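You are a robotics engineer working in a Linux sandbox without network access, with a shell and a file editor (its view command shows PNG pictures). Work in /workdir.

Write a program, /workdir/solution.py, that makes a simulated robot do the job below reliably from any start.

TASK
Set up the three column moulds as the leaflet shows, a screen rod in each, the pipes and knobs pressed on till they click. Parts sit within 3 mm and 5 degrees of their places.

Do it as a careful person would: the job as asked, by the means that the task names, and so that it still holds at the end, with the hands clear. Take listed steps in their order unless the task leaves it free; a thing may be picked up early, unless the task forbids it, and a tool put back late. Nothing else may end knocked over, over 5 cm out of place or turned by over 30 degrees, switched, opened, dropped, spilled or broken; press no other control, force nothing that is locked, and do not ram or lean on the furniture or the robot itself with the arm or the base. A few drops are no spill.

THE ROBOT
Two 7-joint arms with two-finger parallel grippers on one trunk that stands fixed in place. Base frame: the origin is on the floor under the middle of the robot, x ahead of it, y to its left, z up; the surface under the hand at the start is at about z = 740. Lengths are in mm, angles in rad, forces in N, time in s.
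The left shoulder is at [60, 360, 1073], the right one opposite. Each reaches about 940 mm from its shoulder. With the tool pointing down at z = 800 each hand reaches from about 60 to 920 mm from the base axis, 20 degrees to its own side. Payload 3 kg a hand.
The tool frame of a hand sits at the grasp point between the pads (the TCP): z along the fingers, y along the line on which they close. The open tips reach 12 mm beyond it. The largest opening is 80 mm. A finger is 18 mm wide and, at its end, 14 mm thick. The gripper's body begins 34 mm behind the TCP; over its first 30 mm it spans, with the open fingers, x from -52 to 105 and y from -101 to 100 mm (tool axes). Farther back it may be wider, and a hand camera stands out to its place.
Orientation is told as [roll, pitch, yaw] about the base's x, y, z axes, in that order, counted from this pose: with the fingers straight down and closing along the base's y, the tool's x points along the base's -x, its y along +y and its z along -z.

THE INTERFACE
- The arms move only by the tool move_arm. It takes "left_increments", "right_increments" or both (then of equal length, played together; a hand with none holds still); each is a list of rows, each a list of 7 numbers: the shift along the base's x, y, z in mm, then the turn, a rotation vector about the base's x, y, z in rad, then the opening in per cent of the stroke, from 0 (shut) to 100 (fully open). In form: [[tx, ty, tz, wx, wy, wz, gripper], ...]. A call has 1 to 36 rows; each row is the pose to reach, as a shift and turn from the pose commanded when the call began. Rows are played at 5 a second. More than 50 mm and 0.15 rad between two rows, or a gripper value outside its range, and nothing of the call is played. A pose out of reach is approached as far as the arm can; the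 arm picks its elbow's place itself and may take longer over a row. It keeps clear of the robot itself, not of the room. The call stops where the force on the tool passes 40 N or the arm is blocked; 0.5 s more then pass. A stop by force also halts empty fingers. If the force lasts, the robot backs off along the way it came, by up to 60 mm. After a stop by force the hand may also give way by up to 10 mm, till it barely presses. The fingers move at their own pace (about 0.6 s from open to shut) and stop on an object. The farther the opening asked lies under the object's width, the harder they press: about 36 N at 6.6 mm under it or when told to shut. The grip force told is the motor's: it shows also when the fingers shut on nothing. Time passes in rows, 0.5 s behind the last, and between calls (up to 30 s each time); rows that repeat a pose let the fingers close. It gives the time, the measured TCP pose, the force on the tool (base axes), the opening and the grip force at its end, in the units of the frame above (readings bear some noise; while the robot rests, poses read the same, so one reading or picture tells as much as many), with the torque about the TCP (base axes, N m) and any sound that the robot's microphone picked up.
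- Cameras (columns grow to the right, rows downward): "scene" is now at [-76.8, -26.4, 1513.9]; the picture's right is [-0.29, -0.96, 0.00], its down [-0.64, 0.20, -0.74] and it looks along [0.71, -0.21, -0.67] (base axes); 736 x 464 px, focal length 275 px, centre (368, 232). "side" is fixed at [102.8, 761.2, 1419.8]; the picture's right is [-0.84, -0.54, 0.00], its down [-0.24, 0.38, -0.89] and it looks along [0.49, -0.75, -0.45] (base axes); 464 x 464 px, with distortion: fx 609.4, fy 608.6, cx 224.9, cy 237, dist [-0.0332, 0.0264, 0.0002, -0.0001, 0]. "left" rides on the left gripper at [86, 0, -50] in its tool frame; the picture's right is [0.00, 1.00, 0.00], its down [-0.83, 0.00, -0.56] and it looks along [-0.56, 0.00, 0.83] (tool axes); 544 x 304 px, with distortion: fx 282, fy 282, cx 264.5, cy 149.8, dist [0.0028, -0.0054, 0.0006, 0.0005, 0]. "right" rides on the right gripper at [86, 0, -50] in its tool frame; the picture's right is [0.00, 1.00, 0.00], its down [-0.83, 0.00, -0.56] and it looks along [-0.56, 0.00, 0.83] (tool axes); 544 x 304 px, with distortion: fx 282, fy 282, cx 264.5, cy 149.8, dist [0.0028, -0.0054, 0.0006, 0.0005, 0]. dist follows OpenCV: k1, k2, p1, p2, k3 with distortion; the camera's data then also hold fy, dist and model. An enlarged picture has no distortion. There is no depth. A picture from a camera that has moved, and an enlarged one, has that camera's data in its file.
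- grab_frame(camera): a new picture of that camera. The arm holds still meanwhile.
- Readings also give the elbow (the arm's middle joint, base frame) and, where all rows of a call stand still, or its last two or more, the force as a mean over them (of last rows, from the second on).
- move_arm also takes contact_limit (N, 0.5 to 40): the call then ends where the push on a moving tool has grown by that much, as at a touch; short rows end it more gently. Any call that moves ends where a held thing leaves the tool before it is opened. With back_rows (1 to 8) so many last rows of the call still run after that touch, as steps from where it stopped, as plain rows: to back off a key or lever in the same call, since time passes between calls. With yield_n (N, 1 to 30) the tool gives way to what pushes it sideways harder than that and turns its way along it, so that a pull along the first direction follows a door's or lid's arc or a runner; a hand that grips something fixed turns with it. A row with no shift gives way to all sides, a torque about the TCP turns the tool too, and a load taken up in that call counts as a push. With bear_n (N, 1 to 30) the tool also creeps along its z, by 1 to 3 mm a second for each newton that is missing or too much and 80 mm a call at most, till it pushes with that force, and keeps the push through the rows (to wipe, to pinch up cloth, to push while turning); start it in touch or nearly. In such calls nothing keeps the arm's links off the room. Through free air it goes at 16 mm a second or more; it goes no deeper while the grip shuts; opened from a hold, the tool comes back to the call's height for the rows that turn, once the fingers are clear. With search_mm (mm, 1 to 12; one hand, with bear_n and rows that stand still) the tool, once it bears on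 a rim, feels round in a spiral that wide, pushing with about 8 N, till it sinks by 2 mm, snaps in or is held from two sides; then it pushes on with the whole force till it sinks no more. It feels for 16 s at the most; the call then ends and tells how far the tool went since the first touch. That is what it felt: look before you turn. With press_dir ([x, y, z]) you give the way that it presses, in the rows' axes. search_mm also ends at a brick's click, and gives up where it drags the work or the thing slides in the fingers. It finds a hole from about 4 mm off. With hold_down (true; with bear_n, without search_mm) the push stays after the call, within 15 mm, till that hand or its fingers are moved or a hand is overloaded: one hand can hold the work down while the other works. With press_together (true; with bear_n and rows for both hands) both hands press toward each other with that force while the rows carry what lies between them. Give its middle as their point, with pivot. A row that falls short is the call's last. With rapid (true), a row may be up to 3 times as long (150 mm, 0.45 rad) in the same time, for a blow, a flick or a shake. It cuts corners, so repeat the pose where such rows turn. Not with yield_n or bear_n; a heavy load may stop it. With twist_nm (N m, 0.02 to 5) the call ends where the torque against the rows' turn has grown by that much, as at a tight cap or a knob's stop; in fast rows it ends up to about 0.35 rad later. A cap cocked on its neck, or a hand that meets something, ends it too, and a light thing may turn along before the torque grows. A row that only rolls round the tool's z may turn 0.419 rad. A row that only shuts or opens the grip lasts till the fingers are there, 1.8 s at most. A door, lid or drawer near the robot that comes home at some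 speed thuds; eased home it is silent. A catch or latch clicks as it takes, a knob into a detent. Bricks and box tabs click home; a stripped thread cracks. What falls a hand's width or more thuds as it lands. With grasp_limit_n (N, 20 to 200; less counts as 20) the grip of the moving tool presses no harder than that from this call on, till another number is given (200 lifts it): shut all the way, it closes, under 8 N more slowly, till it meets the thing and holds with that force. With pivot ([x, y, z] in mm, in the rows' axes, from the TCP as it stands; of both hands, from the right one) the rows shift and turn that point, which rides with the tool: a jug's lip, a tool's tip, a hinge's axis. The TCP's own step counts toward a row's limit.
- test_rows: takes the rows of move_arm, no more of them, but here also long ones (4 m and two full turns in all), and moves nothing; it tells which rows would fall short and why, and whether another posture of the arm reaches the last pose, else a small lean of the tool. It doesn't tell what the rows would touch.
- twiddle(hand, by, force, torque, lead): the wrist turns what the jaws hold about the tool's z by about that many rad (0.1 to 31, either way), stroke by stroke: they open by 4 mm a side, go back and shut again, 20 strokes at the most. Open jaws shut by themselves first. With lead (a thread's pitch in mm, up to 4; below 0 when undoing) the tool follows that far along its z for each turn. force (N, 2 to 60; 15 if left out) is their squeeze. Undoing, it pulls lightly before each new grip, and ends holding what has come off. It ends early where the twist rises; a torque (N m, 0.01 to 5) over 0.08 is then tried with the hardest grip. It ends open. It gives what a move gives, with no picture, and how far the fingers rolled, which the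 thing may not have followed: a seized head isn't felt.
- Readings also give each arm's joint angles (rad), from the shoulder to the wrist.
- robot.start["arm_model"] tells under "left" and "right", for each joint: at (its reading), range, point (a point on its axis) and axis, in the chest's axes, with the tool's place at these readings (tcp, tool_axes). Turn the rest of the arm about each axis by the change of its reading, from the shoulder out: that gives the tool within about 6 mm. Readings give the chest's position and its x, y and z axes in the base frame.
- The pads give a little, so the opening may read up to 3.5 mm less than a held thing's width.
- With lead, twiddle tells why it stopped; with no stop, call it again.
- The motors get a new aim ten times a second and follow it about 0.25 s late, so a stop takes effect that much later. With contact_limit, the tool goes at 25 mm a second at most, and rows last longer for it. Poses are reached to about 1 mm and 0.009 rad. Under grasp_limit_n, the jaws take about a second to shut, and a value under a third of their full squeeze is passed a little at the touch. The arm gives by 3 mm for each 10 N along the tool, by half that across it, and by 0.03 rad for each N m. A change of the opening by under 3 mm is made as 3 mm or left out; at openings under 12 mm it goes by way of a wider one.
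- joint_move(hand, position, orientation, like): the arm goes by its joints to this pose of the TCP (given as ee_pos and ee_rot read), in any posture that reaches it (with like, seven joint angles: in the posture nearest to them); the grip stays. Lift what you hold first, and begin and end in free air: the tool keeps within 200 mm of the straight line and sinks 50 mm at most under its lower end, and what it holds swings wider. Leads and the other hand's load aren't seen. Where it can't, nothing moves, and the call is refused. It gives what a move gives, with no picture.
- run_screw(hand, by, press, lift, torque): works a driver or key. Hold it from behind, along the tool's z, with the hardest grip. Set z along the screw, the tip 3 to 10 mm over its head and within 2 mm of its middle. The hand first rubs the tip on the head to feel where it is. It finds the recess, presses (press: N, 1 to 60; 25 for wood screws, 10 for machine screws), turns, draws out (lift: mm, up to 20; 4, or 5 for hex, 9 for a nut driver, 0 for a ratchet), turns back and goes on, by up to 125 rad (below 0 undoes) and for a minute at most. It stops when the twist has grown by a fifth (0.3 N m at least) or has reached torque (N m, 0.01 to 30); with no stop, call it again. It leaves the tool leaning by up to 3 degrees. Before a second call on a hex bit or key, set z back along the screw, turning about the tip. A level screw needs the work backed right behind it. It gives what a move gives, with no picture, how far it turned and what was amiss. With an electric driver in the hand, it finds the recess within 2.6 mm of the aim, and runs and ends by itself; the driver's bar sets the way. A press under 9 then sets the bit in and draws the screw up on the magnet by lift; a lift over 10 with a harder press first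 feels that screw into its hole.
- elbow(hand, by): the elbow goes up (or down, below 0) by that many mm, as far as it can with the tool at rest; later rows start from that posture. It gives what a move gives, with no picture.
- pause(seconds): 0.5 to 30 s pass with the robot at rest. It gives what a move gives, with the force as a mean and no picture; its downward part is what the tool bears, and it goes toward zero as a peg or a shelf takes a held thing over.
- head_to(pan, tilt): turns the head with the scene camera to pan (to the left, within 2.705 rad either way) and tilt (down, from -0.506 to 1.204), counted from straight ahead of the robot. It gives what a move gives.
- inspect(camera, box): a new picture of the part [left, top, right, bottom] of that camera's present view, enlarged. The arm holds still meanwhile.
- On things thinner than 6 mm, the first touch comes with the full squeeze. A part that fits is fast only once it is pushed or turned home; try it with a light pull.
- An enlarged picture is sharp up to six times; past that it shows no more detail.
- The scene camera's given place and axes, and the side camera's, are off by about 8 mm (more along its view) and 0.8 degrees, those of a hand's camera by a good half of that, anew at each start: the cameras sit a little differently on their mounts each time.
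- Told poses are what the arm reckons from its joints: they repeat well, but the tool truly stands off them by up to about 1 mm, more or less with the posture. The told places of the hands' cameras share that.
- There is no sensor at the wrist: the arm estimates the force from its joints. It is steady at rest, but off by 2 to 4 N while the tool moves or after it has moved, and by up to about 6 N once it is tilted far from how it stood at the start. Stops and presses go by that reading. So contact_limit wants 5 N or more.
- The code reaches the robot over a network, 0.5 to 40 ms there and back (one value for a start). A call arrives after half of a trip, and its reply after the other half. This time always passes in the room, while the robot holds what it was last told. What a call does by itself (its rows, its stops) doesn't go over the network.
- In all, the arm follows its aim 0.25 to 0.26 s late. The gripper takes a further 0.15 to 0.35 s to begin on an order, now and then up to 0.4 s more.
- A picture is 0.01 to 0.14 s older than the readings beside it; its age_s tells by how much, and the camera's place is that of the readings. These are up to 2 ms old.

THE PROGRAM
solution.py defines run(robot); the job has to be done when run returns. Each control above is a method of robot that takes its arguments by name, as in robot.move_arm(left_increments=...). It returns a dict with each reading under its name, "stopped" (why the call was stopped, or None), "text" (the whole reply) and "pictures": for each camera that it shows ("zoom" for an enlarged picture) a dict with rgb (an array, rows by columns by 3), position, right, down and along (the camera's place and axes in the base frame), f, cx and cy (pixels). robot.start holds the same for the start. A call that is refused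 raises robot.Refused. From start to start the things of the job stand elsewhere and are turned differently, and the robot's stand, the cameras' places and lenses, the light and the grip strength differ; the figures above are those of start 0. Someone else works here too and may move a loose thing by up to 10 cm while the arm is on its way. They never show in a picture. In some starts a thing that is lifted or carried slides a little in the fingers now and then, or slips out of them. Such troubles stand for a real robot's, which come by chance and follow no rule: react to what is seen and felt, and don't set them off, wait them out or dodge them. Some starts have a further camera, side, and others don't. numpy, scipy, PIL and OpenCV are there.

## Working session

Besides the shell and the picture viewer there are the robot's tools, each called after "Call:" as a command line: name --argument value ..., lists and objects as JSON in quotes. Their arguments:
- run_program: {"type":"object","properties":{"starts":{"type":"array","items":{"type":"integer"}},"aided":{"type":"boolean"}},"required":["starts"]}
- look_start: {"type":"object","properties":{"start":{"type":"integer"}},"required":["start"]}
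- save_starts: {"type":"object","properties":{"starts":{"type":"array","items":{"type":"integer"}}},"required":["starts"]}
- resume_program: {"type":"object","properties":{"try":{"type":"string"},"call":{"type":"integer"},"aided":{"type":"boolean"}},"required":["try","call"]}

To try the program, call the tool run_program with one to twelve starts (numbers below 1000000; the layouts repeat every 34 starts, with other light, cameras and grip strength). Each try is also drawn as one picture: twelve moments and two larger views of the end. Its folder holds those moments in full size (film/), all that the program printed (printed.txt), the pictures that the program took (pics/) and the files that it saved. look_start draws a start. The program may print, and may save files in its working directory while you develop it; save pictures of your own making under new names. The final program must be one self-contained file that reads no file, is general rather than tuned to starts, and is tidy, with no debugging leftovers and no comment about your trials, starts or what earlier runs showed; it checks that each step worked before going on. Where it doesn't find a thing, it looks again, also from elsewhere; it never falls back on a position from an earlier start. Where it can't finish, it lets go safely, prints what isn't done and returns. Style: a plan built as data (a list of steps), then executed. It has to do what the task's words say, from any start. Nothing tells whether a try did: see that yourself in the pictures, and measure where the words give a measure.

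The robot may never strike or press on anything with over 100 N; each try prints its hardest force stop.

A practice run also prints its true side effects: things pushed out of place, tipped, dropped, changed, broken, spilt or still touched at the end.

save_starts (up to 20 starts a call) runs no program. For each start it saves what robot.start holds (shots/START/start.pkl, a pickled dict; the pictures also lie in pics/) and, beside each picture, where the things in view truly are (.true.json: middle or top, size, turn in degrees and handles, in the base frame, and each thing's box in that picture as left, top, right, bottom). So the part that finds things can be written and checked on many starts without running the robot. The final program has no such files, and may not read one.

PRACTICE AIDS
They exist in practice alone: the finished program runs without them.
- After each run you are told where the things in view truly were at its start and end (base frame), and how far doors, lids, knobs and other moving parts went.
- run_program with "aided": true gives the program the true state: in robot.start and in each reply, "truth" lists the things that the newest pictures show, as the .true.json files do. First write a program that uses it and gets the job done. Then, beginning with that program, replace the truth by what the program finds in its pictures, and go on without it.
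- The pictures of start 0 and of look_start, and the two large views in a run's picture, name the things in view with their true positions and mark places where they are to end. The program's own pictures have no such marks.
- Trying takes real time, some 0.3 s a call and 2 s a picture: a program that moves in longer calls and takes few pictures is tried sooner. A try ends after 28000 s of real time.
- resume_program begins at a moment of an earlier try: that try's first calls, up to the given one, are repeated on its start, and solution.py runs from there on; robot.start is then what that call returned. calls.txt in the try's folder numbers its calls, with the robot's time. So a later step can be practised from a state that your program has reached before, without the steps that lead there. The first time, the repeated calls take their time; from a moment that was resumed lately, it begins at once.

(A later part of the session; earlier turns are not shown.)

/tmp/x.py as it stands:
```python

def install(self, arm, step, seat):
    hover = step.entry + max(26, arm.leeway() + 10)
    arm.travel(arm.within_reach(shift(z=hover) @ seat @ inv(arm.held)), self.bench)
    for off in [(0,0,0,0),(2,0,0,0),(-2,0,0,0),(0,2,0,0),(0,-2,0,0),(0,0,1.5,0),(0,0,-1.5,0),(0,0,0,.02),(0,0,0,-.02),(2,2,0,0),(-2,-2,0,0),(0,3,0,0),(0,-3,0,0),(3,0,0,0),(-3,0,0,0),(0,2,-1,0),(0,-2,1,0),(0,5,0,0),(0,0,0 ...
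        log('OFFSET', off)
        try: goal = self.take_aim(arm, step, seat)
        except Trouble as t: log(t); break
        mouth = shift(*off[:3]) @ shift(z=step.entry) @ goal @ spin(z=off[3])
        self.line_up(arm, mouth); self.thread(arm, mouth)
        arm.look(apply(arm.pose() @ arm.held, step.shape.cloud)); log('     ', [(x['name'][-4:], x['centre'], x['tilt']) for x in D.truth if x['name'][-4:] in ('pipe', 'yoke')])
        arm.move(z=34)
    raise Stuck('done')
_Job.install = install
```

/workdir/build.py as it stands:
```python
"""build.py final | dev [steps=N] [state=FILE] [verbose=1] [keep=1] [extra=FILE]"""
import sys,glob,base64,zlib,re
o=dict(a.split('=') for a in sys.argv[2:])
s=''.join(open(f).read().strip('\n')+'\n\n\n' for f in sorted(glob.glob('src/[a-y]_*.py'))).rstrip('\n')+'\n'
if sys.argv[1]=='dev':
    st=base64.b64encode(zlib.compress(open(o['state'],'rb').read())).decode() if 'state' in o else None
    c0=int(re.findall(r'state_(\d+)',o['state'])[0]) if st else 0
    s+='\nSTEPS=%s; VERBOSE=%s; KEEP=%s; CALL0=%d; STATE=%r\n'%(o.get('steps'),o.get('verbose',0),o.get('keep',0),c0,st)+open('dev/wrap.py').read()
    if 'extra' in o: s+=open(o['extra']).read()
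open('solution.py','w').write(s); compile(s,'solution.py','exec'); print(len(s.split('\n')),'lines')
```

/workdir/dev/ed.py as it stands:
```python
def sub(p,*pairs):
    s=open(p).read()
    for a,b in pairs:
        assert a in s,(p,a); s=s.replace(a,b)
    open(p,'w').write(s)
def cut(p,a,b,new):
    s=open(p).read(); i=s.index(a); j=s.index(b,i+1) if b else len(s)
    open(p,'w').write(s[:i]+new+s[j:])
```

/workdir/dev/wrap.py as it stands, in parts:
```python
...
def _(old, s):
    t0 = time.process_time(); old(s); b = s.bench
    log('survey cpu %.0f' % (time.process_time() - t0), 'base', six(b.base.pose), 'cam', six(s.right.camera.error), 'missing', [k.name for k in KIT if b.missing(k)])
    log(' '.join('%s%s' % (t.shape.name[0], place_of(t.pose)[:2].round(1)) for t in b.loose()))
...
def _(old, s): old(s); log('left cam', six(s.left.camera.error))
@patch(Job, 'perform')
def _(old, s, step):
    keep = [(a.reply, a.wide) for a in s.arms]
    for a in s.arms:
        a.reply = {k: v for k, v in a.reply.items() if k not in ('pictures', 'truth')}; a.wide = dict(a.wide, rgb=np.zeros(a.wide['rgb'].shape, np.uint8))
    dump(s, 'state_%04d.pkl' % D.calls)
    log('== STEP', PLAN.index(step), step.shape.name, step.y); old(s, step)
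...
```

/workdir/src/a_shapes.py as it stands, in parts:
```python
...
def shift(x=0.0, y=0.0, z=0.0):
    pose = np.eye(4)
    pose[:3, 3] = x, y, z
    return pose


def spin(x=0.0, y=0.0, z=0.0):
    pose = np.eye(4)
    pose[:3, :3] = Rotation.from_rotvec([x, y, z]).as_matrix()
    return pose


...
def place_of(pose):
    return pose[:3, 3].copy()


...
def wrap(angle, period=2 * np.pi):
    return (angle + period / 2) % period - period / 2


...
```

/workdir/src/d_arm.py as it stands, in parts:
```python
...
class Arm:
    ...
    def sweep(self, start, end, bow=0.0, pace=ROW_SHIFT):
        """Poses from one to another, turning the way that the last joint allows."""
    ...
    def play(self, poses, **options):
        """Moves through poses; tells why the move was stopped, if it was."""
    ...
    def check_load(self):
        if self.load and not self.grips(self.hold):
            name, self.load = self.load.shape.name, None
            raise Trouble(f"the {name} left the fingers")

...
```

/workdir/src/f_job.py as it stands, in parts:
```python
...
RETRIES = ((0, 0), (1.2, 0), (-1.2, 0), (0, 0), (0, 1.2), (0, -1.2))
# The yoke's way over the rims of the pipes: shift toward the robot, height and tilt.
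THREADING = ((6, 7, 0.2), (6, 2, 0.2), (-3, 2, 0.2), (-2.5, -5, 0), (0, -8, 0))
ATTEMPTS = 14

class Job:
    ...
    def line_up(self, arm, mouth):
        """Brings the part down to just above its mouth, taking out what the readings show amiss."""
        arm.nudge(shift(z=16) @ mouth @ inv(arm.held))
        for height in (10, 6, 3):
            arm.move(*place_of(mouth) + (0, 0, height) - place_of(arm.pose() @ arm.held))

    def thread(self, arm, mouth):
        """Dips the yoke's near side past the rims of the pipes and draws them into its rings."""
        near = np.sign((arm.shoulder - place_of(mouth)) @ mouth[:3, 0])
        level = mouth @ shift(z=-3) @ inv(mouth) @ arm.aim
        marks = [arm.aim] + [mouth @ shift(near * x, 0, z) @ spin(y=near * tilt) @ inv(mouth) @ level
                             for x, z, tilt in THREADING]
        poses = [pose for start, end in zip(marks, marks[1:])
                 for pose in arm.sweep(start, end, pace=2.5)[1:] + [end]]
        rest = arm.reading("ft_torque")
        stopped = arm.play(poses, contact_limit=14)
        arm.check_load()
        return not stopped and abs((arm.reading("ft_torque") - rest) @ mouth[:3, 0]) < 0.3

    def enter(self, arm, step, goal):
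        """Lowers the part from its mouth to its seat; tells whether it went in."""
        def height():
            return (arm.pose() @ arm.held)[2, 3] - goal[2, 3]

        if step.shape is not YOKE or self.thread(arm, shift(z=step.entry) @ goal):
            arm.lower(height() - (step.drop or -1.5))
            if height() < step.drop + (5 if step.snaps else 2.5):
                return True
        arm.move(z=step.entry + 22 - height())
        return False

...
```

Call:
resume_program --try "015_start13" --call 230 --aided true

```text
start 13: the program ran to its end; ended at 344 s after 1 calls; force stops 0; side effects: none; picture: runs/016_start13/film.png
truly, at the start (base frame, mm): foot bung middle [607.0, 0.0, 757.0], turned -82.0 degrees; flower screen rod middle [611.0, -457.0, 811.0], turned -59.0 degrees; guide lid middle [641.0, -665.0, 750.0], turned -90.0 degrees; foot bung middle [689.0, 22.0, 757.0], turned -81.0 degrees; flower screen rod middle [717.0, -493.0, 811.0], turned -91.0 degrees; guide lid middle [755.0, -588.0, 750.0], turned -82.0 degrees; foot bung middle [831.0, -8.0, 757.0], turned -123.0 degrees; flower screen rod middle [808.0, -490.0, 811.0], turned -105.0 degrees; guide lid middle [832.0, -656.0, 750.0], turned -88.0 degrees; pipe yoke middle [712.0, -313.0, 745.0], turned -89.0 degrees; mould pipe middle [624.0, -147.0, 795.0], turned 9.0 degrees; pull knob middle [685.0, -134.0, 751.0], turned 23.0 degrees; mould pipe middle [749.0, -115.0, 795.0], turned 1.0 degrees; pull knob middle [610.0, -295.0, 751.0], turned -9.0 degrees; mould pipe middle [828.0, -124.0, 795.0], turned 0.0 degrees; pull knob middle [604.0, -342.0, 751.0], turned 31.0 degrees
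truly, at the end (base frame, mm): foot bung middle [825.0, -230.0, 765.0], turned -88.0 degrees; flower screen rod middle [611.0, -457.0, 811.0], turned -59.0 degrees; guide lid middle [641.0, -665.0, 750.0], turned -90.0 degrees; foot bung middle [825.0, -310.0, 765.0], turned -111.0 degrees; flower screen rod middle [717.0, -493.0, 811.0], turned -91.0 degrees; guide lid middle [755.0, -588.0, 750.0], turned -82.0 degrees; foot bung middle [825.0, -389.0, 765.0], turned -129.0 degrees; flower screen rod middle [808.0, -490.0, 811.0], turned -105.0 degrees; guide lid middle [832.0, -656.0, 750.0], turned -88.0 degrees; pipe yoke middle [712.0, -313.0, 745.0], turned -89.0 degrees; mould pipe middle [825.0, -230.0, 825.0], turned 47.0 degrees; pull knob middle [685.0, -134.0, 751.0], turned 23.0 degrees; mould pipe middle [825.0, -310.0, 825.0], turned 72.0 degrees; pull knob middle [610.0, -295.0, 751.0], turned -9.0 degrees; mould pipe middle [825.0, -389.0, 825.0], turned -101.0 degrees; pull knob middle [604.0, -342.0, 751.0], turned 31.0 degrees
Giving up, as no bung was found within reach.
Not done: the yoke at +0 mm along the base.
Not done: the rod at +80 mm along the base.
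Not done: the rod at +0 mm along the base.
Not done: the rod at -80 mm along the base.
Not done: the lid at +80 mm along the base.
Not done: the lid at +0 mm along the base.
Not done: the lid at -80 mm along the base.
Not done: the knob at +80 mm along the base.
Not done: the knob at +0 mm along the base.
Not done: the knob at -80 mm along the base.
END placed 6 real 6 s cpu 2
```

```bash
cd /workdir && python - <<'E'
import sys; sys.path.insert(0,'dev')
from ed import *
sub('dev/wrap.py',("def _(old, s, step):\n    keep =","def _(old, s, step):\n    if step in s.placed: return\n    keep ="))
E
python build.py dev keep=1 extra=/tmp/x.py state=runs/015_start13/state_0230.pkl
```

```text
1831 lines
```

Call:
resume_program --try "015_start13" --call 230 --aided true

```text
start 13: the program ran to its end; ended at 609 s after 199 calls; force stops 0; side effects: none; picture: runs/017_start13/film.png
truly, at the start (base frame, mm): foot bung middle [607.0, 0.0, 757.0], turned -82.0 degrees; flower screen rod middle [611.0, -457.0, 811.0], turned -59.0 degrees; guide lid middle [641.0, -665.0, 750.0], turned -90.0 degrees; foot bung middle [689.0, 22.0, 757.0], turned -81.0 degrees; flower screen rod middle [717.0, -493.0, 811.0], turned -91.0 degrees; guide lid middle [755.0, -588.0, 750.0], turned -82.0 degrees; foot bung middle [831.0, -8.0, 757.0], turned -123.0 degrees; flower screen rod middle [808.0, -490.0, 811.0], turned -105.0 degrees; guide lid middle [832.0, -656.0, 750.0], turned -88.0 degrees; pipe yoke middle [712.0, -313.0, 745.0], turned -89.0 degrees; mould pipe middle [624.0, -147.0, 795.0], turned 9.0 degrees; pull knob middle [685.0, -134.0, 751.0], turned 23.0 degrees; mould pipe middle [749.0, -115.0, 795.0], turned 1.0 degrees; pull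 knob middle [610.0, -295.0, 751.0], turned -9.0 degrees; mould pipe middle [828.0, -124.0, 795.0], turned 0.0 degrees; pull knob middle [604.0, -342.0, 751.0], turned 31.0 degrees
truly, at the end (base frame, mm): foot bung middle [824.0, -230.0, 765.0], turned -89.0 degrees; flower screen rod middle [611.0, -457.0, 811.0], turned -59.0 degrees; guide lid middle [641.0, -665.0, 750.0], turned -90.0 degrees; foot bung middle [826.0, -310.0, 765.0], turned -112.0 degrees; flower screen rod middle [717.0, -493.0, 811.0], turned -91.0 degrees; guide lid middle [755.0, -588.0, 750.0], turned -82.0 degrees; foot bung middle [826.0, -390.0, 765.0], turned -129.0 degrees; flower screen rod middle [808.0, -490.0, 811.0], turned -105.0 degrees; guide lid middle [832.0, -656.0, 750.0], turned -88.0 degrees; pipe yoke middle [624.0, -87.0, 745.0], turned -90.0 degrees; mould pipe middle [824.0, -230.0, 825.0], turned 46.0 degrees; pull knob middle [685.0, -134.0, 751.0], turned 23.0 degrees; mould pipe middle [826.0, -310.0, 825.0], turned 70.0 degrees; pull knob middle [610.0, -295.0, 751.0], turned -9.0 degrees; mould pipe middle [826.0, -390.0, 825.0], turned -102.0 degrees; pull knob middle [604.0, -342.0, 751.0], turned 31.0 degrees
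Trying again, as a part is not where it was.
Giving up, as done.
Not done: the yoke at +0 mm along the base.
Not done: the rod at +80 mm along the base.
Not done: the rod at +0 mm along the base.
Not done: the rod at -80 mm along the base.
Not done: the lid at +80 mm along the base.
Not done: the lid at +0 mm along the base.
Not done: the lid at -80 mm along the base.
Not done: the knob at +80 mm along the base.
Not done: the knob at +0 mm along the base.
Not done: the knob at -80 mm along the base.
END placed 6 real 649 s cpu 20
```

```bash
cd /workdir && sed -n '/OFFSET/,$p' runs/017_start13/log.txt | cut -c1-260 | grep -v -e lined -e 'Not done'
```

```text
 264   399 OFFSET (0, 0, 0, 0)
 265   399    inhand [ 0.34 -0.2   0.17] [-6. -1.  2.] 0.47 0.99 true[824.0, -311.0, 910.0] tilt 0 d=[-0.04 -0.79 -0.03]
 265   399    aim [ 0.02 -0.49  0.17] ['0.27 1.00', '0.31 0.75', '0.37 0.42']
 270   408    thread True dT [ 0.2  -0.15  0.03] dF [ 0.  -0.4 -0.2] F [-2.6  2.1 -0.6] foot [ 0.42 -0.49 41.91] tilt 6 w 63.8
 271   408       [('yoke', [825.0, -311.0, 877.0], 0), ('pipe', [825.0, -230.0, 825.0], 0), ('pipe', [825.0, -310.0, 825.0], 0), ('pipe', [825.0, -390.0, 825.0], 0)]
 272   409 OFFSET (2, 0, 0, 0)
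 273   409    inhand [-0.19  0.34 -0.38] [-1.  0. -2.] 0.47 0.99 true[825.0, -311.0, 911.0] tilt 0 d=[-0.41 -0.98  0.09]
 273   409    aim [-0.18 -0.18  0.24] ['0.28 1.00', '0.31 0.85', '0.37 0.49']
 278   417    thread True dT [0.03 0.06 0.13] dF [ 0.1  0.1 -0.4] F [-2.2  0.6 -1.5] foot [ 2.23  0.18 41.96] tilt 6 w 63.8
 279   417       [('yoke', [827.0, -311.0, 877.0], 1), ('pipe', [825.0, -230.0, 825.0], 0), ('pipe', [826.0, -310.0, 825.0], 0), ('pipe', [826.0, -390.0, 825.0], 1)]
 280   418 OFFSET (-2, 0, 0, 0)
 281   418    inhand [-0.06  0.12  0.52] [ 1. -1.  1.] 0.47 0.98 true[827.0, -311.0, 910.0] tilt 1 d=[-0.11 -0.37  0.71]
 281   418    aim [0.05 0.08 0.33] ['0.27 1.00', '0.35 0.82', '0.37 0.43']
 286   427    thread False dT [ 0.33  0.18 -0.09] dF [ 1.9 -0.8  1.4] F [-0.7  0.3  0.4] foot [-2.04 -0.19 41.89] tilt 1 w 63.8
 287   427       [('yoke', [823.0, -311.0, 877.0], 0), ('pipe', [825.0, -230.0, 825.0], 0), ('pipe', [825.0, -310.0, 825.0], 0), ('pipe', [824.0, -390.0, 825.0], 1)]
 288   428 OFFSET (0, 2, 0, 0)
 289   428    inhand [ 0.17 -0.37 -0.4 ] [ 1. -1. -1.] 0.47 0.98 true[823.0, -311.0, 911.0] tilt 1 d=[ 0.06 -0.45  0.21]
 289   428    aim [0.28 0.18 0.27] ['0.28 1.00', '0.30 0.78', '0.37 0.78']
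 294   437    thread False dT [-0.43  0.16  0.07] dF [-2.6  0.2 10.8] F [-4.7  0.2 10. ] foot [ 1.06  1.46 47.74] tilt 8 w 63.8
 295   437       [('yoke', [826.0, -309.0, 883.0], 4), ('pipe', [825.0, -230.0, 825.0], 0), ('pipe', [826.0, -310.0, 825.0], 0), ('pipe', [825.0, -389.0, 825.0], 0)]
 296   438 OFFSET (0, -2, 0, 0)
 297   438    inhand [ 0.03 -0.78  0.25] [-73.  -1.  -1.] 0.48 0.99 true[826.0, -308.0, 911.0] tilt 4 d=[-0.55 -1.09  0.14]
 297   438    aim [ 0.44 -0.36  0.16] ['0.25 1.00', '0.31 0.71', '0.36 0.34']
 302   446    thread True dT [0.03 0.3  0.13] dF [ 2.1  0.8 -0.2] F [-0.9  1.  -1.3] foot [ 0.49 -1.66 41.88] tilt 4 w 63.8
 303   446       [('yoke', [826.0, -312.0, 877.0], 0), ('pipe', [825.0, -231.0, 825.0], 0), ('pipe', [826.0, -311.0, 825.0], 0), ('pipe', [826.0, -390.0, 825.0], 1)]
 304   448 OFFSET (0, 0, 1.5, 0)
 305   448    inhand [-0.01  0.34 -0.2 ] [ 1. -0.  1.] 0.48 0.97 true[826.0, -313.0, 911.0] tilt 0 d=[-0.33 -0.26 -0.67]
 305   448    aim [ 0.61 -0.46  0.14] ['0.25 1.00', '0.27 0.82', '0.42 0.36']
 310   456    thread True dT [ 0.13 -0.19  0.02] dF [-1.2 -0.4  0.5] F [-1.8  1.2 -0.6] foot [ 0.11 -0.44 43.2 ] tilt 6 w 63.8
 311   456       [('yoke', [826.0, -311.0, 879.0], 1), ('pipe', [825.0, -230.0, 825.0], 0), ('pipe', [826.0, -310.0, 825.0], 0), ('pipe', [825.0, -390.0, 825.0], 0)]
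 312   457 OFFSET (0, 0, -1.5, 0)
 313   457    inhand [0.08 0.06 0.45] [1. 1. 0.] 0.47 0.99 true[826.0, -311.0, 913.0] tilt 1 d=[-0.47 -0.65  0.19]
 313   457    aim [0.65 0.05 0.16] ['0.27 1.00', '0.26 0.88', '0.36 0.42']
 318   466    thread True dT [ 0.08 -0.21  0.02] dF [-0.4  0.2 -1.3] F [-2.4  0.3 -1.3] foot [ 0.68  0.62 40.63] tilt 2 w 63.8
 319   466       [('yoke', [826.0, -310.0, 875.0], 0), ('pipe', [825.0, -230.0, 825.0], 0), ('pipe', [826.0, -310.0, 825.0], 0), ('pipe', [826.0, -390.0, 825.0], 0)]
 320   467 OFFSET (0, 0, 0, 0.02)
 321   467    inhand [-0.2  -0.16 -0.53] [-2. -0. -1.] 0.48 0.99 true[826.0, -311.0, 909.0] tilt 0 d=[-0.34 -0.86 -0.24]
 321   467    aim [ 0.44 -0.59  0.15] ['0.25 1.00', '0.31 0.75', '0.38 0.33']
 326   476    thread True dT [-0.02 -0.05 -0.09] dF [ 0.5  0.1 -0.1] F [-1.5  1.  -0.9] foot [ 0.22 -0.45 42.01] tilt 5 w 63.8
 327   476       [('yoke', [826.0, -311.0, 877.0], 1), ('pipe', [825.0, -230.0, 825.0], 0), ('pipe', [826.0, -310.0, 825.0], 0), ('pipe', [826.0, -390.0, 825.0], 1)]
 328   477 OFFSET (0, 0, 0, -0.02)
 329   477    inhand [0.06 0.05 0.4 ] [ 1. -1.  1.] 0.48 0.98 true[826.0, -311.0, 911.0] tilt 1 d=[-0.72 -0.87  0.16]
 329   477    aim [ 0.58 -0.32  0.14] ['0.26 0.96', '0.26 0.89', '0.38 0.37']
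 334   485    thread True dT [-0.11 -0.08  0.01] dF [0.7 0.9 0. ] F [-1.   1.2 -0.2] foot [-0.28  0.22 41.52] tilt 0 w 63.8
 335   485       [('yoke', [825.0, -311.0, 876.0], 1), ('pipe', [826.0, -230.0, 825.0], 0), ('pipe', [826.0, -310.0, 825.0], 0), ('pipe', [825.0, -390.0, 825.0], 0)]
 336   486 OFFSET (2, 2, 0, 0)
 337   486    inhand [ 0.11  0.31 -0.  ] [2. 1. 1.] 0.47 0.99 true[825.0, -310.0, 910.0] tilt 1 d=[ 0.16 -0.89  0.36]
 337   486    aim [ 0.69 -0.02  0.15] ['0.25 1.00', '0.26 0.88', '0.36 0.36']
 342   495    thread True dT [-0.09 -0.16  0.04] dF [0.4 0.2 1.2] F [-2.   0.5  0.3] foot [ 1.99  1.72 41.91] tilt 4 w 63.8
 343   495       [('yoke', [827.0, -309.0, 877.0], 0), ('pipe', [826.0, -230.0, 825.0], 1), ('pipe', [826.0, -310.0, 825.0], 0), ('pipe', [826.0, -390.0, 825.0], 0)]
 344   496 OFFSET (-2, -2, 0, 0)
 345   496    inhand [-0.03 -0.26 -0.08] [-0. -0.  0.] 0.47 0.99 true[827.0, -309.0, 910.0] tilt 0 d=[-0.05 -0.65  0.47]
 345   496    aim [ 0.63 -0.1   0.16] ['0.25 1.00', '0.31 0.90', '0.33 0.45']
 350   505    thread True dT [-0.03 -0.1  -0.04] dF [ 0.3  0.  -0.2] F [-2.6  0.9 -0.8] foot [-1.05 -2.25 41.62] tilt 1 w 63.8
 351   505       [('yoke', [825.0, -313.0, 877.0], 0), ('pipe', [825.0, -231.0, 825.0], 1), ('pipe', [825.0, -311.0, 825.0], 1), ('pipe', [825.0, -391.0, 826.0], 1)]
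 352   506 OFFSET (0, 3, 0, 0)
 353   506    inhand [-0.1   0.18 -0.13] [-1. -0. -2.] 0.48 0.99 true[824.0, -313.0, 911.0] tilt 0 d=[ 0.02 -0.26 -0.06]
 353   506    aim [ 0.55 -0.09  0.17] ['0.25 1.00', '0.25 0.84', '0.44 0.53']
 358   515    thread True dT [ 0.26 -0.22 -0.22] dF [-0.3 -0.5  6.1] F [-2.5 -0.6  5. ] foot [ 1.75  2.42 45.38] tilt 7 w 63.8
 359   515       [('yoke', [827.0, -308.0, 881.0], 5), ('pipe', [825.0, -230.0, 825.0], 0), ('pipe', [826.0, -309.0, 825.0], 1), ('pipe', [826.0, -389.0, 825.0], 1)]
 360   516 OFFSET (0, -3, 0, 0)
 361   516    inhand [-0.06  0.23  0.28] [71.  2.  2.] 0.47 0.99 true[826.0, -308.0, 912.0] tilt 4 d=[-0.65 -0.28 -0.39]
 361   516    aim [ 0.5  -0.12  0.14] ['0.33 1.00', '0.32 0.86', '0.30 0.39']
 366   524    thread True dT [-0.08 -0.01  0.04] dF [-0.4  1.3 -0.1] F [-1.5  2.1 -0.3] foot [ 0.4  -3.1  41.85] tilt 5 w 63.8
 367   524       [('yoke', [826.0, -313.0, 877.0], 0), ('pipe', [825.0, -231.0, 825.0], 1), ('pipe', [826.0, -311.0, 826.0], 1), ('pipe', [826.0, -391.0, 826.0], 1)]
 368   526 OFFSET (3, 0, 0, 0)
 369   526    inhand [ 0.18  0.24 -0.09] [ 1. -2.  0.] 0.47 0.98 true[826.0, -314.0, 911.0] tilt 0 d=[-0.21 -0.14  0.19]
 369   526    aim [0.26 0.21 0.25] ['0.26 1.00', '0.29 0.78', '0.38 0.99']
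 374   534    thread True dT [ 0.14 -0.1  -0.04] dF [-1.  -0.4  0.3] F [-2.9  0.2 -0.2] foot [ 3.2  -0.41 41.55] tilt 4 w 63.8
 375   534       [('yoke', [828.0, -311.0, 877.0], 1), ('pipe', [826.0, -230.0, 825.0], 1), ('pipe', [826.0, -310.0, 825.0], 1), ('pipe', [827.0, -390.0, 825.0], 1)]
 376   535 OFFSET (-3, 0, 0, 0)
 377   535    inhand [-0.21 -0.14 -0.07] [-0.  0. -2.] 0.47 0.99 true[828.0, -311.0, 910.0] tilt 1 d=[-0.1  -0.44  0.32]
 377   535    aim [ 0.43 -0.15  0.3 ] ['0.27 1.00', '0.36 0.83', '0.37 0.89']
 382   544    thread True dT [ 0.26 -0.12 -0.02] dF [-0.1 -0.6  0.7] F [-1.1  0.2  0. ] foot [-2.76 -0.81 42.22] tilt 5 w 63.8
 383   544       [('yoke', [823.0, -311.0, 877.0], 1), ('pipe', [825.0, -231.0, 825.0], 1), ('pipe', [825.0, -310.0, 825.0], 1), ('pipe', [825.0, -390.0, 825.0], 1)]
 384   545 OFFSET (0, 2, -1, 0)
 385   545    inhand [0.14 0.09 0.14] [1. 2. 2.] 0.48 0.98 true[823.0, -311.0, 911.0] tilt 1 d=[-0.67 -0.76  0.16]
 385   545    aim [0.34 0.22 0.26] ['0.28 1.00', '0.29 0.81', '0.37 0.91']
 390   554    thread True dT [-0.02 -0.02  0.09] dF [-0.7 -1.7 -2.1] F [-2.3 -1.  -1.4] foot [-0.1   2.38 41.4 ] tilt 2 w 63.8
 391   554       [('yoke', [825.0, -308.0, 876.0], 1), ('pipe', [825.0, -230.0, 825.0], 1), ('pipe', [825.0, -310.0, 825.0], 0), ('pipe', [826.0, -389.0, 825.0], 0)]
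 392   555 OFFSET (0, -2, 1, 0)
 393   555    inhand [-0.03 -0.22 -0.04] [-1.  1. -0.] 0.48 0.98 true[825.0, -308.0, 910.0] tilt 1 d=[ 0.16 -0.48 -0.38]
 393   555    aim [ 0.45 -0.17  0.27] ['0.29 1.00', '0.36 0.75', '0.35 0.87']
 398   564    thread True dT [-0.15 -0.09 -0.13] dF [-1.   0.5 10.4] F [-3.5  2.   8.9] foot [ 1.23 -1.71 49.86] tilt 6 w 63.8
 399   564       [('yoke', [827.0, -312.0, 885.0], 0), ('pipe', [825.0, -230.0, 825.0], 0), ('pipe', [825.0, -310.0, 825.0], 0), ('pipe', [826.0, -390.0, 825.0], 0)]
 400   565 OFFSET (0, 5, 0, 0)
 401   565    inhand [-0.18  0.34 -0.16] [-1.  1.  0.] 0.47 0.98 true[825.0, -313.0, 912.0] tilt 0 d=[ 0.2  -0.07  0.26]
 401   565    aim [0.55 0.11 0.23] ['0.28 1.00', '0.28 0.86', '0.37 0.89']
 406   574    thread False dT [-0.39  0.15  0.23] dF [-2.2 -2.   9.9] F [-4.1 -2.6  9.4] foot [ 0.65  3.31 48.64] tilt 9 w 63.8
 407   574       [('yoke', [826.0, -307.0, 884.0], 3), ('pipe', [826.0, -229.0, 825.0], 1), ('pipe', [826.0, -309.0, 825.0], 0), ('pipe', [825.0, -390.0, 825.0], 0)]
 408   575 OFFSET (0, 0, 0, 0.05)
 409   575    inhand [ 0.11 -0.51  0.18] [-49.  -0.   0.] 0.48 0.99 true[826.0, -305.0, 911.0] tilt 2 d=[-0.29 -0.68  0.24]
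 409   575    aim [ 0.55 -0.07  0.16] ['0.27 1.00', '0.36 0.73', '0.27 0.88']
 414   583    thread True dT [ 0.29  0.03 -0.04] dF [ 1.  -2.   3.4] F [-0.7  0.2  2.9] foot [ 0.2  -0.19 44.3 ] tilt 7 w 63.8
 415   583       [('yoke', [826.0, -311.0, 879.0], 4), ('pipe', [824.0, -230.0, 825.0], 0), ('pipe', [826.0, -310.0, 825.0], 0), ('pipe', [827.0, -390.0, 826.0], 1)]
 416   584 PRINT Giving up, as done.
 418   588    inhand [0.06 0.33 0.01] [61. -1. -0.] 0.48 0.99 true[623.0, -88.0, 778.0] tilt 4 d=[ 0.75 -0.06  0.26]
 420   591    lower True F [-2.2  1.2  1.3] tcp [623.9  -87.77 754.4 ] w 63.8
 420   591    let go F [-2.2  1.2  1.3] tcp [623.9  -87.77 754.4 ] w 63.8
 428   603    identify yoke True [624.29 -87.52 744.96] tilt 0 head -170 rate 0.80 3 true[624.0, -87.0, 745.0] tilt 0 d=[ 0.29 -0.52 -0.04] cpu 3
 429   609 PRINT END placed 6 real 649 s cpu 20
```

```bash
cd /workdir && python - <<'E'
import sys; sys.path.insert(0,'dev')
from ed import *
cut('src/f_job.py','    def thread(self, arm, mouth):','    def enter(','''    def thread(self, arm, mouth):
        """Dips the yoke's near side past the pipes' rims and draws the pipes into its rings."""
        near = np.sign((arm.shoulder - place_of(mouth)) @ mouth[:3, 0])
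        tool = shift(z=-LINED_UP) @ inv(mouth) @ arm.aim
        marks = [arm.aim] + [mouth @ shift(near * x, y, z) @ spin(y=near * tilt) @ tool
                             for x, y, z, tilt in THREADING]
        arm.play([pose for start, end in zip(marks, marks[1:])
                  for pose in arm.sweep(start, end, pace=2.5)[1:] + [end]], contact_limit=14)
        arm.check_load()
        return (arm.pose() @ arm.held)[2, 3] < mouth[2, 3] + THREADING[-1][2] + 1.8

''')
sub('src/f_job.py',('''# The yoke's way over the rims of the pipes: shift toward the robot, height and tilt.
THREADING = ((6, 7, 0.2), (6, 2, 0.2), (-3, 2, 0.2), (-2.5, -5, 0), (0, -8, 0))
ATTEMPTS = 14''','''# The yoke's way over the pipes' rims: toward the robot, along the base, height and tilt.
THREADING = ((6, 0, 7, 0.2), (6, 0, 1.5, 0.2), (-3, 0, 1.5, 0.2), (-3, 2, 1.5, 0.2),
             (-3, -2, 1.5, 0.2), (-3, 0, 1.5, 0.2), (-2.5, 0, -5, 0), (0, 0, -8, 0))
LINED_UP, ATTEMPTS = 3, 14'''),("for height in (10, 6, 3):","for height in (10, 6, LINED_UP):"))
sub('/tmp/x.py',("[(0,0,0,0),(2,0,0,0),(-2,0,0,0),(0,2,0,0),(0,-2,0,0),(0,0,1.5,0),(0,0,-1.5,0),(0,0,0,.02),(0,0,0,-.02),(2,2,0,0),(-2,-2,0,0),(0,3,0,0),(0,-3,0,0),(3,0,0,0),(-3,0,0,0),(0,2,-1,0),(0,-2,1,0),(0,5,0,0),(0,0,0,.05)]","[(0,0,0,0),(0,2,0,0),(0,-2,0,0),(0,2,1,0),(0,-2,1,0),(0,2,-1,0),(0,-2,-1,0),(2,2,0,0),(-2,2,0,0),(2,-2,0,0),(-2,-2,0,0),(0,0,2,0),(0,0,-2,0),(0,1,0,.025),(0,3,0,0),(0,-3,0,0),(0,5,0,0)]"))
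E
python build.py dev extra=/tmp/x.py state=runs/015_start13/state_0230.pkl
```

```text
1830 lines
```

Call:
resume_program --try "015_start13" --call 230 --aided true

```text
start 13: the program ran to its end; ended at 608 s after 183 calls; force stops 0; side effects: none; picture: runs/018_start13/film.png
truly, at the start (base frame, mm): foot bung middle [607.0, 0.0, 757.0], turned -82.0 degrees; flower screen rod middle [611.0, -457.0, 811.0], turned -59.0 degrees; guide lid middle [641.0, -665.0, 750.0], turned -90.0 degrees; foot bung middle [689.0, 22.0, 757.0], turned -81.0 degrees; flower screen rod middle [717.0, -493.0, 811.0], turned -91.0 degrees; guide lid middle [755.0, -588.0, 750.0], turned -82.0 degrees; foot bung middle [831.0, -8.0, 757.0], turned -123.0 degrees; flower screen rod middle [808.0, -490.0, 811.0], turned -105.0 degrees; guide lid middle [832.0, -656.0, 750.0], turned -88.0 degrees; pipe yoke middle [712.0, -313.0, 745.0], turned -89.0 degrees; mould pipe middle [624.0, -147.0, 795.0], turned 9.0 degrees; pull knob middle [685.0, -134.0, 751.0], turned 23.0 degrees; mould pipe middle [749.0, -115.0, 795.0], turned 1.0 degrees; pull knob middle [610.0, -295.0, 751.0], turned -9.0 degrees; mould pipe middle [828.0, -124.0, 795.0], turned 0.0 degrees; pull knob middle [604.0, -342.0, 751.0], turned 31.0 degrees
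truly, at the end (base frame, mm): foot bung middle [826.0, -230.0, 765.0], turned -90.0 degrees; flower screen rod middle [611.0, -457.0, 811.0], turned -59.0 degrees; guide lid middle [641.0, -665.0, 750.0], turned -90.0 degrees; foot bung middle [826.0, -310.0, 765.0], turned -112.0 degrees; flower screen rod middle [717.0, -493.0, 811.0], turned -91.0 degrees; guide lid middle [755.0, -588.0, 750.0], turned -82.0 degrees; foot bung middle [826.0, -390.0, 765.0], turned -128.0 degrees; flower screen rod middle [808.0, -490.0, 811.0], turned -105.0 degrees; guide lid middle [832.0, -656.0, 750.0], turned -88.0 degrees; pipe yoke middle [624.0, -87.0, 745.0], turned -90.0 degrees; mould pipe middle [826.0, -230.0, 825.0], turned 45.0 degrees; pull knob middle [685.0, -134.0, 751.0], turned 23.0 degrees; mould pipe middle [826.0, -310.0, 825.0], turned 70.0 degrees; pull knob middle [610.0, -295.0, 751.0], turned -9.0 degrees; mould pipe middle [826.0, -390.0, 825.0], turned -101.0 degrees; pull knob middle [604.0, -342.0, 751.0], turned 31.0 degrees
Trying again, as a part is not where it was.
Giving up, as done.
Not done: the yoke at +0 mm along the base.
Not done: the rod at +80 mm along the base.
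Not done: the rod at +0 mm along the base.
Not done: the rod at -80 mm along the base.
Not done: the lid at +80 mm along the base.
Not done: the lid at +0 mm along the base.
Not done: the lid at -80 mm along the base.
Not done: the knob at +80 mm along the base.
Not done: the knob at +0 mm along the base.
Not done: the knob at -80 mm along the base.
END placed 6 real 612 s cpu 14
```

```bash
cd /workdir && sed -n '/OFFSET/,$p' runs/018_start13/log.txt | cut -c1-230 | grep -v -e lined -e 'Not done' -e inhand -e aim
```

```text
 264   395 OFFSET (0, 0, 0, 0)
 270   405    thread True dT [-0.02  0.19  0.06] dF [ 0.9  1.9 -0.8] F [-1.   1.7 -1.4] foot [-0.04  0.31 42.55] tilt 3 w 63.5
 271   405       [('yoke', [825.0, -310.0, 878.0], 0), ('pipe', [825.0, -230.0, 825.0], 0), ('pipe', [825.0, -310.0, 825.0], 0), ('pipe', [825.0, -389.0, 825.0], 0)]
 272   406 OFFSET (0, 2, 0, 0)
 278   416    thread True dT [0.03 0.02 0.01] dF [-0.4 -0.4 -0.1] F [-2.6  0.2 -0.9] foot [ 0.29  1.69 42.21] tilt 7 w 63.5
 279   416       [('yoke', [825.0, -309.0, 878.0], 1), ('pipe', [825.0, -230.0, 825.0], 0), ('pipe', [825.0, -310.0, 825.0], 0), ('pipe', [825.0, -389.0, 825.0], 0)]
 280   418 OFFSET (0, -2, 0, 0)
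 286   427    thread True dT [-0.04  0.06  0.09] dF [0.2 0.4 1.2] F [-3.1  0.5 -0.4] foot [ 0.22 -1.86 42.49] tilt 3 w 63.5
 287   427       [('yoke', [826.0, -312.0, 878.0], 0), ('pipe', [825.0, -231.0, 825.0], 0), ('pipe', [826.0, -311.0, 825.0], 0), ('pipe', [825.0, -391.0, 825.0], 1)]
 288   429 OFFSET (0, 2, 1, 0)
 294   438    thread True dT [-0.13  0.05  0.04] dF [0.2 0.3 0.1] F [-1.2  0.3 -0.2] foot [ 0.11  1.24 42.58] tilt 4 w 63.5
 295   438       [('yoke', [825.0, -309.0, 878.0], 0), ('pipe', [825.0, -230.0, 825.0], 0), ('pipe', [826.0, -310.0, 825.0], 0), ('pipe', [825.0, -390.0, 825.0], 0)]
 296   440 OFFSET (0, -2, 1, 0)
 302   450    thread True dT [ 0.29 -0.3  -0.25] dF [-0.6 -1.8 -0.9] F [-2.5  0.1 -0.4] foot [-0.1  -1.78 43.04] tilt 5 w 63.5
 303   450       [('yoke', [825.0, -312.0, 878.0], 1), ('pipe', [825.0, -231.0, 825.0], 0), ('pipe', [825.0, -311.0, 825.0], 0), ('pipe', [825.0, -390.0, 825.0], 1)]
 304   451 OFFSET (0, 2, -1, 0)
 310   461    thread True dT [ 0.07  0.21 -0.04] dF [ 0.9 -0.9  0.1] F [-1.4  1.  -1. ] foot [ 0.25  1.41 41.4 ] tilt 2 w 63.5
 311   461       [('yoke', [826.0, -309.0, 876.0], 0), ('pipe', [826.0, -230.0, 825.0], 0), ('pipe', [826.0, -310.0, 825.0], 1), ('pipe', [825.0, -390.0, 825.0], 0)]
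 312   462 OFFSET (0, -2, -1, 0)
 318   472    thread True dT [ 0.09 -0.01 -0.01] dF [1.9 1.2 0.7] F [-0.8  1.5 -1.1] foot [ 0.44 -1.8  41.25] tilt 4 w 63.5
 319   472       [('yoke', [825.0, -313.0, 876.0], 1), ('pipe', [826.0, -231.0, 825.0], 1), ('pipe', [826.0, -311.0, 825.0], 1), ('pipe', [826.0, -391.0, 825.0], 1)]
 320   473 OFFSET (2, 2, 0, 0)
 326   483    thread True dT [ 0.03  0.26 -0.17] dF [ 0.6 -0.7  0.2] F [-2.1  0.3 -0.7] foot [ 1.49  1.34 42.04] tilt 3 w 63.5
 327   483       [('yoke', [827.0, -309.0, 877.0], 0), ('pipe', [826.0, -230.0, 825.0], 0), ('pipe', [826.0, -310.0, 825.0], 0), ('pipe', [826.0, -390.0, 825.0], 0)]
 328   484 OFFSET (-2, 2, 0, 0)
 334   494    thread False dT [ 0.13 -0.13 -0.16] dF [ 1.6 -0.3  5.8] F [-0.6 -0.9  3.7] foot [-0.93  2.19 46.2 ] tilt 10 w 63.8
 335   494       [('yoke', [825.0, -308.0, 882.0], 4), ('pipe', [825.0, -230.0, 825.0], 0), ('pipe', [825.0, -309.0, 825.0], 0), ('pipe', [825.0, -389.0, 825.0], 1)]
 336   495 OFFSET (2, -2, 0, 0)
 342   505    thread True dT [ 0.15 -0.24  0.  ] dF [-0.5 -0.5  0.9] F [-4.   0.5 -0.6] foot [ 2.51 -1.69 41.49] tilt 4 w 63.5
 343   505       [('yoke', [828.0, -312.0, 876.0], 1), ('pipe', [826.0, -230.0, 825.0], 1), ('pipe', [826.0, -310.0, 825.0], 1), ('pipe', [826.0, -390.0, 825.0], 1)]
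 344   506 OFFSET (-2, -2, 0, 0)
 350   516    thread True dT [ 0.21  0.04 -0.07] dF [ 0.1 -0.2  1.2] F [-1.4  0.2  0. ] foot [-1.33 -1.21 41.51] tilt 4 w 63.5
 351   516       [('yoke', [824.0, -311.0, 876.0], 0), ('pipe', [825.0, -230.0, 825.0], 0), ('pipe', [825.0, -310.0, 825.0], 0), ('pipe', [825.0, -390.0, 825.0], 0)]
 352   517 OFFSET (0, 0, 2, 0)
 358   527    thread True dT [ 0.17 -0.03  0.07] dF [ 0.  -0.5  1.2] F [-2.   0.5  0.3] foot [ 0.12  0.15 43.75] tilt 2 w 63.5
 359   527       [('yoke', [826.0, -310.0, 879.0], 0), ('pipe', [826.0, -230.0, 825.0], 0), ('pipe', [826.0, -310.0, 825.0], 0), ('pipe', [826.0, -390.0, 825.0], 0)]
 360   528 OFFSET (0, 0, -2, 0)
 366   538    thread True dT [ 0.11 -0.02  0.  ] dF [-0.3 -0.8  0.5] F [-2.7  0.5  0.2] foot [ 0.75 -0.14 39.45] tilt 4 w 63.5
 367   538       [('yoke', [826.0, -310.0, 874.0], 0), ('pipe', [826.0, -230.0, 825.0], 0), ('pipe', [826.0, -310.0, 825.0], 0), ('pipe', [826.0, -390.0, 825.0], 1)]
 368   539 OFFSET (0, 1, 0, 0.025)
 374   549    thread True dT [-0.03  0.03 -0.15] dF [-0.2 -0.1  0.9] F [-1.6  0.7  0.5] foot [ 0.26  0.73 41.48] tilt 7 w 63.5
 375   549       [('yoke', [826.0, -309.0, 877.0], 1), ('pipe', [826.0, -230.0, 825.0], 0), ('pipe', [826.0, -310.0, 825.0], 0), ('pipe', [826.0, -390.0, 825.0], 1)]
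 376   550 OFFSET (0, 3, 0, 0)
 382   560    thread True dT [ 0.23 -0.03 -0.01] dF [ 0.8 -0.5 -0.4] F [-1.6  0.2 -1.6] foot [ 0.04  3.4  41.91] tilt 5 w 63.5
 383   560       [('yoke', [825.0, -306.0, 877.0], 1), ('pipe', [825.0, -228.0, 825.0], 1), ('pipe', [826.0, -309.0, 825.0], 1), ('pipe', [826.0, -388.0, 826.0], 1)]
 384   561 OFFSET (0, -3, 0, 0)
 390   571    thread True dT [ 0.08  0.06 -0.11] dF [-0.6  1.2  0.4] F [-2.7  2.5  0.1] foot [ 0.43 -2.82 42.35] tilt 3 w 63.5
 391   571       [('yoke', [826.0, -313.0, 877.0], 0), ('pipe', [826.0, -231.0, 825.0], 1), ('pipe', [826.0, -311.0, 825.0], 1), ('pipe', [826.0, -391.0, 826.0], 1)]
 392   572 OFFSET (0, 5, 0, 0)
 398   582    thread True dT [0.05 0.   0.12] dF [ 0.3 -1.6 -0.8] F [-2.1 -0.3 -0.4] foot [-0.58  4.39 42.02] tilt 5 w 63.5
 399   582       [('yoke', [825.0, -306.0, 877.0], 0), ('pipe', [826.0, -228.0, 826.0], 1), ('pipe', [825.0, -308.0, 826.0], 1), ('pipe', [825.0, -388.0, 826.0], 1)]
 400   583 PRINT Giving up, as done.
 404   590    lower True F [-1.7 -0.1  1.4] tcp [623.4  -87.37 754.8 ] w 63.8
 404   590    let go F [-1.7 -0.1  1.4] tcp [623.4  -87.37 754.8 ] w 63.8
 412   602    identify yoke True [624.27 -88.04 744.8 ] tilt 0 head -170 rate 0.80 3 true[624.0, -87.0, 745.0] tilt 0 d=[ 0.27 -1.04 -0.2 ] cpu 4
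 413   608 PRINT END placed 6 real 612 s cpu 14
```

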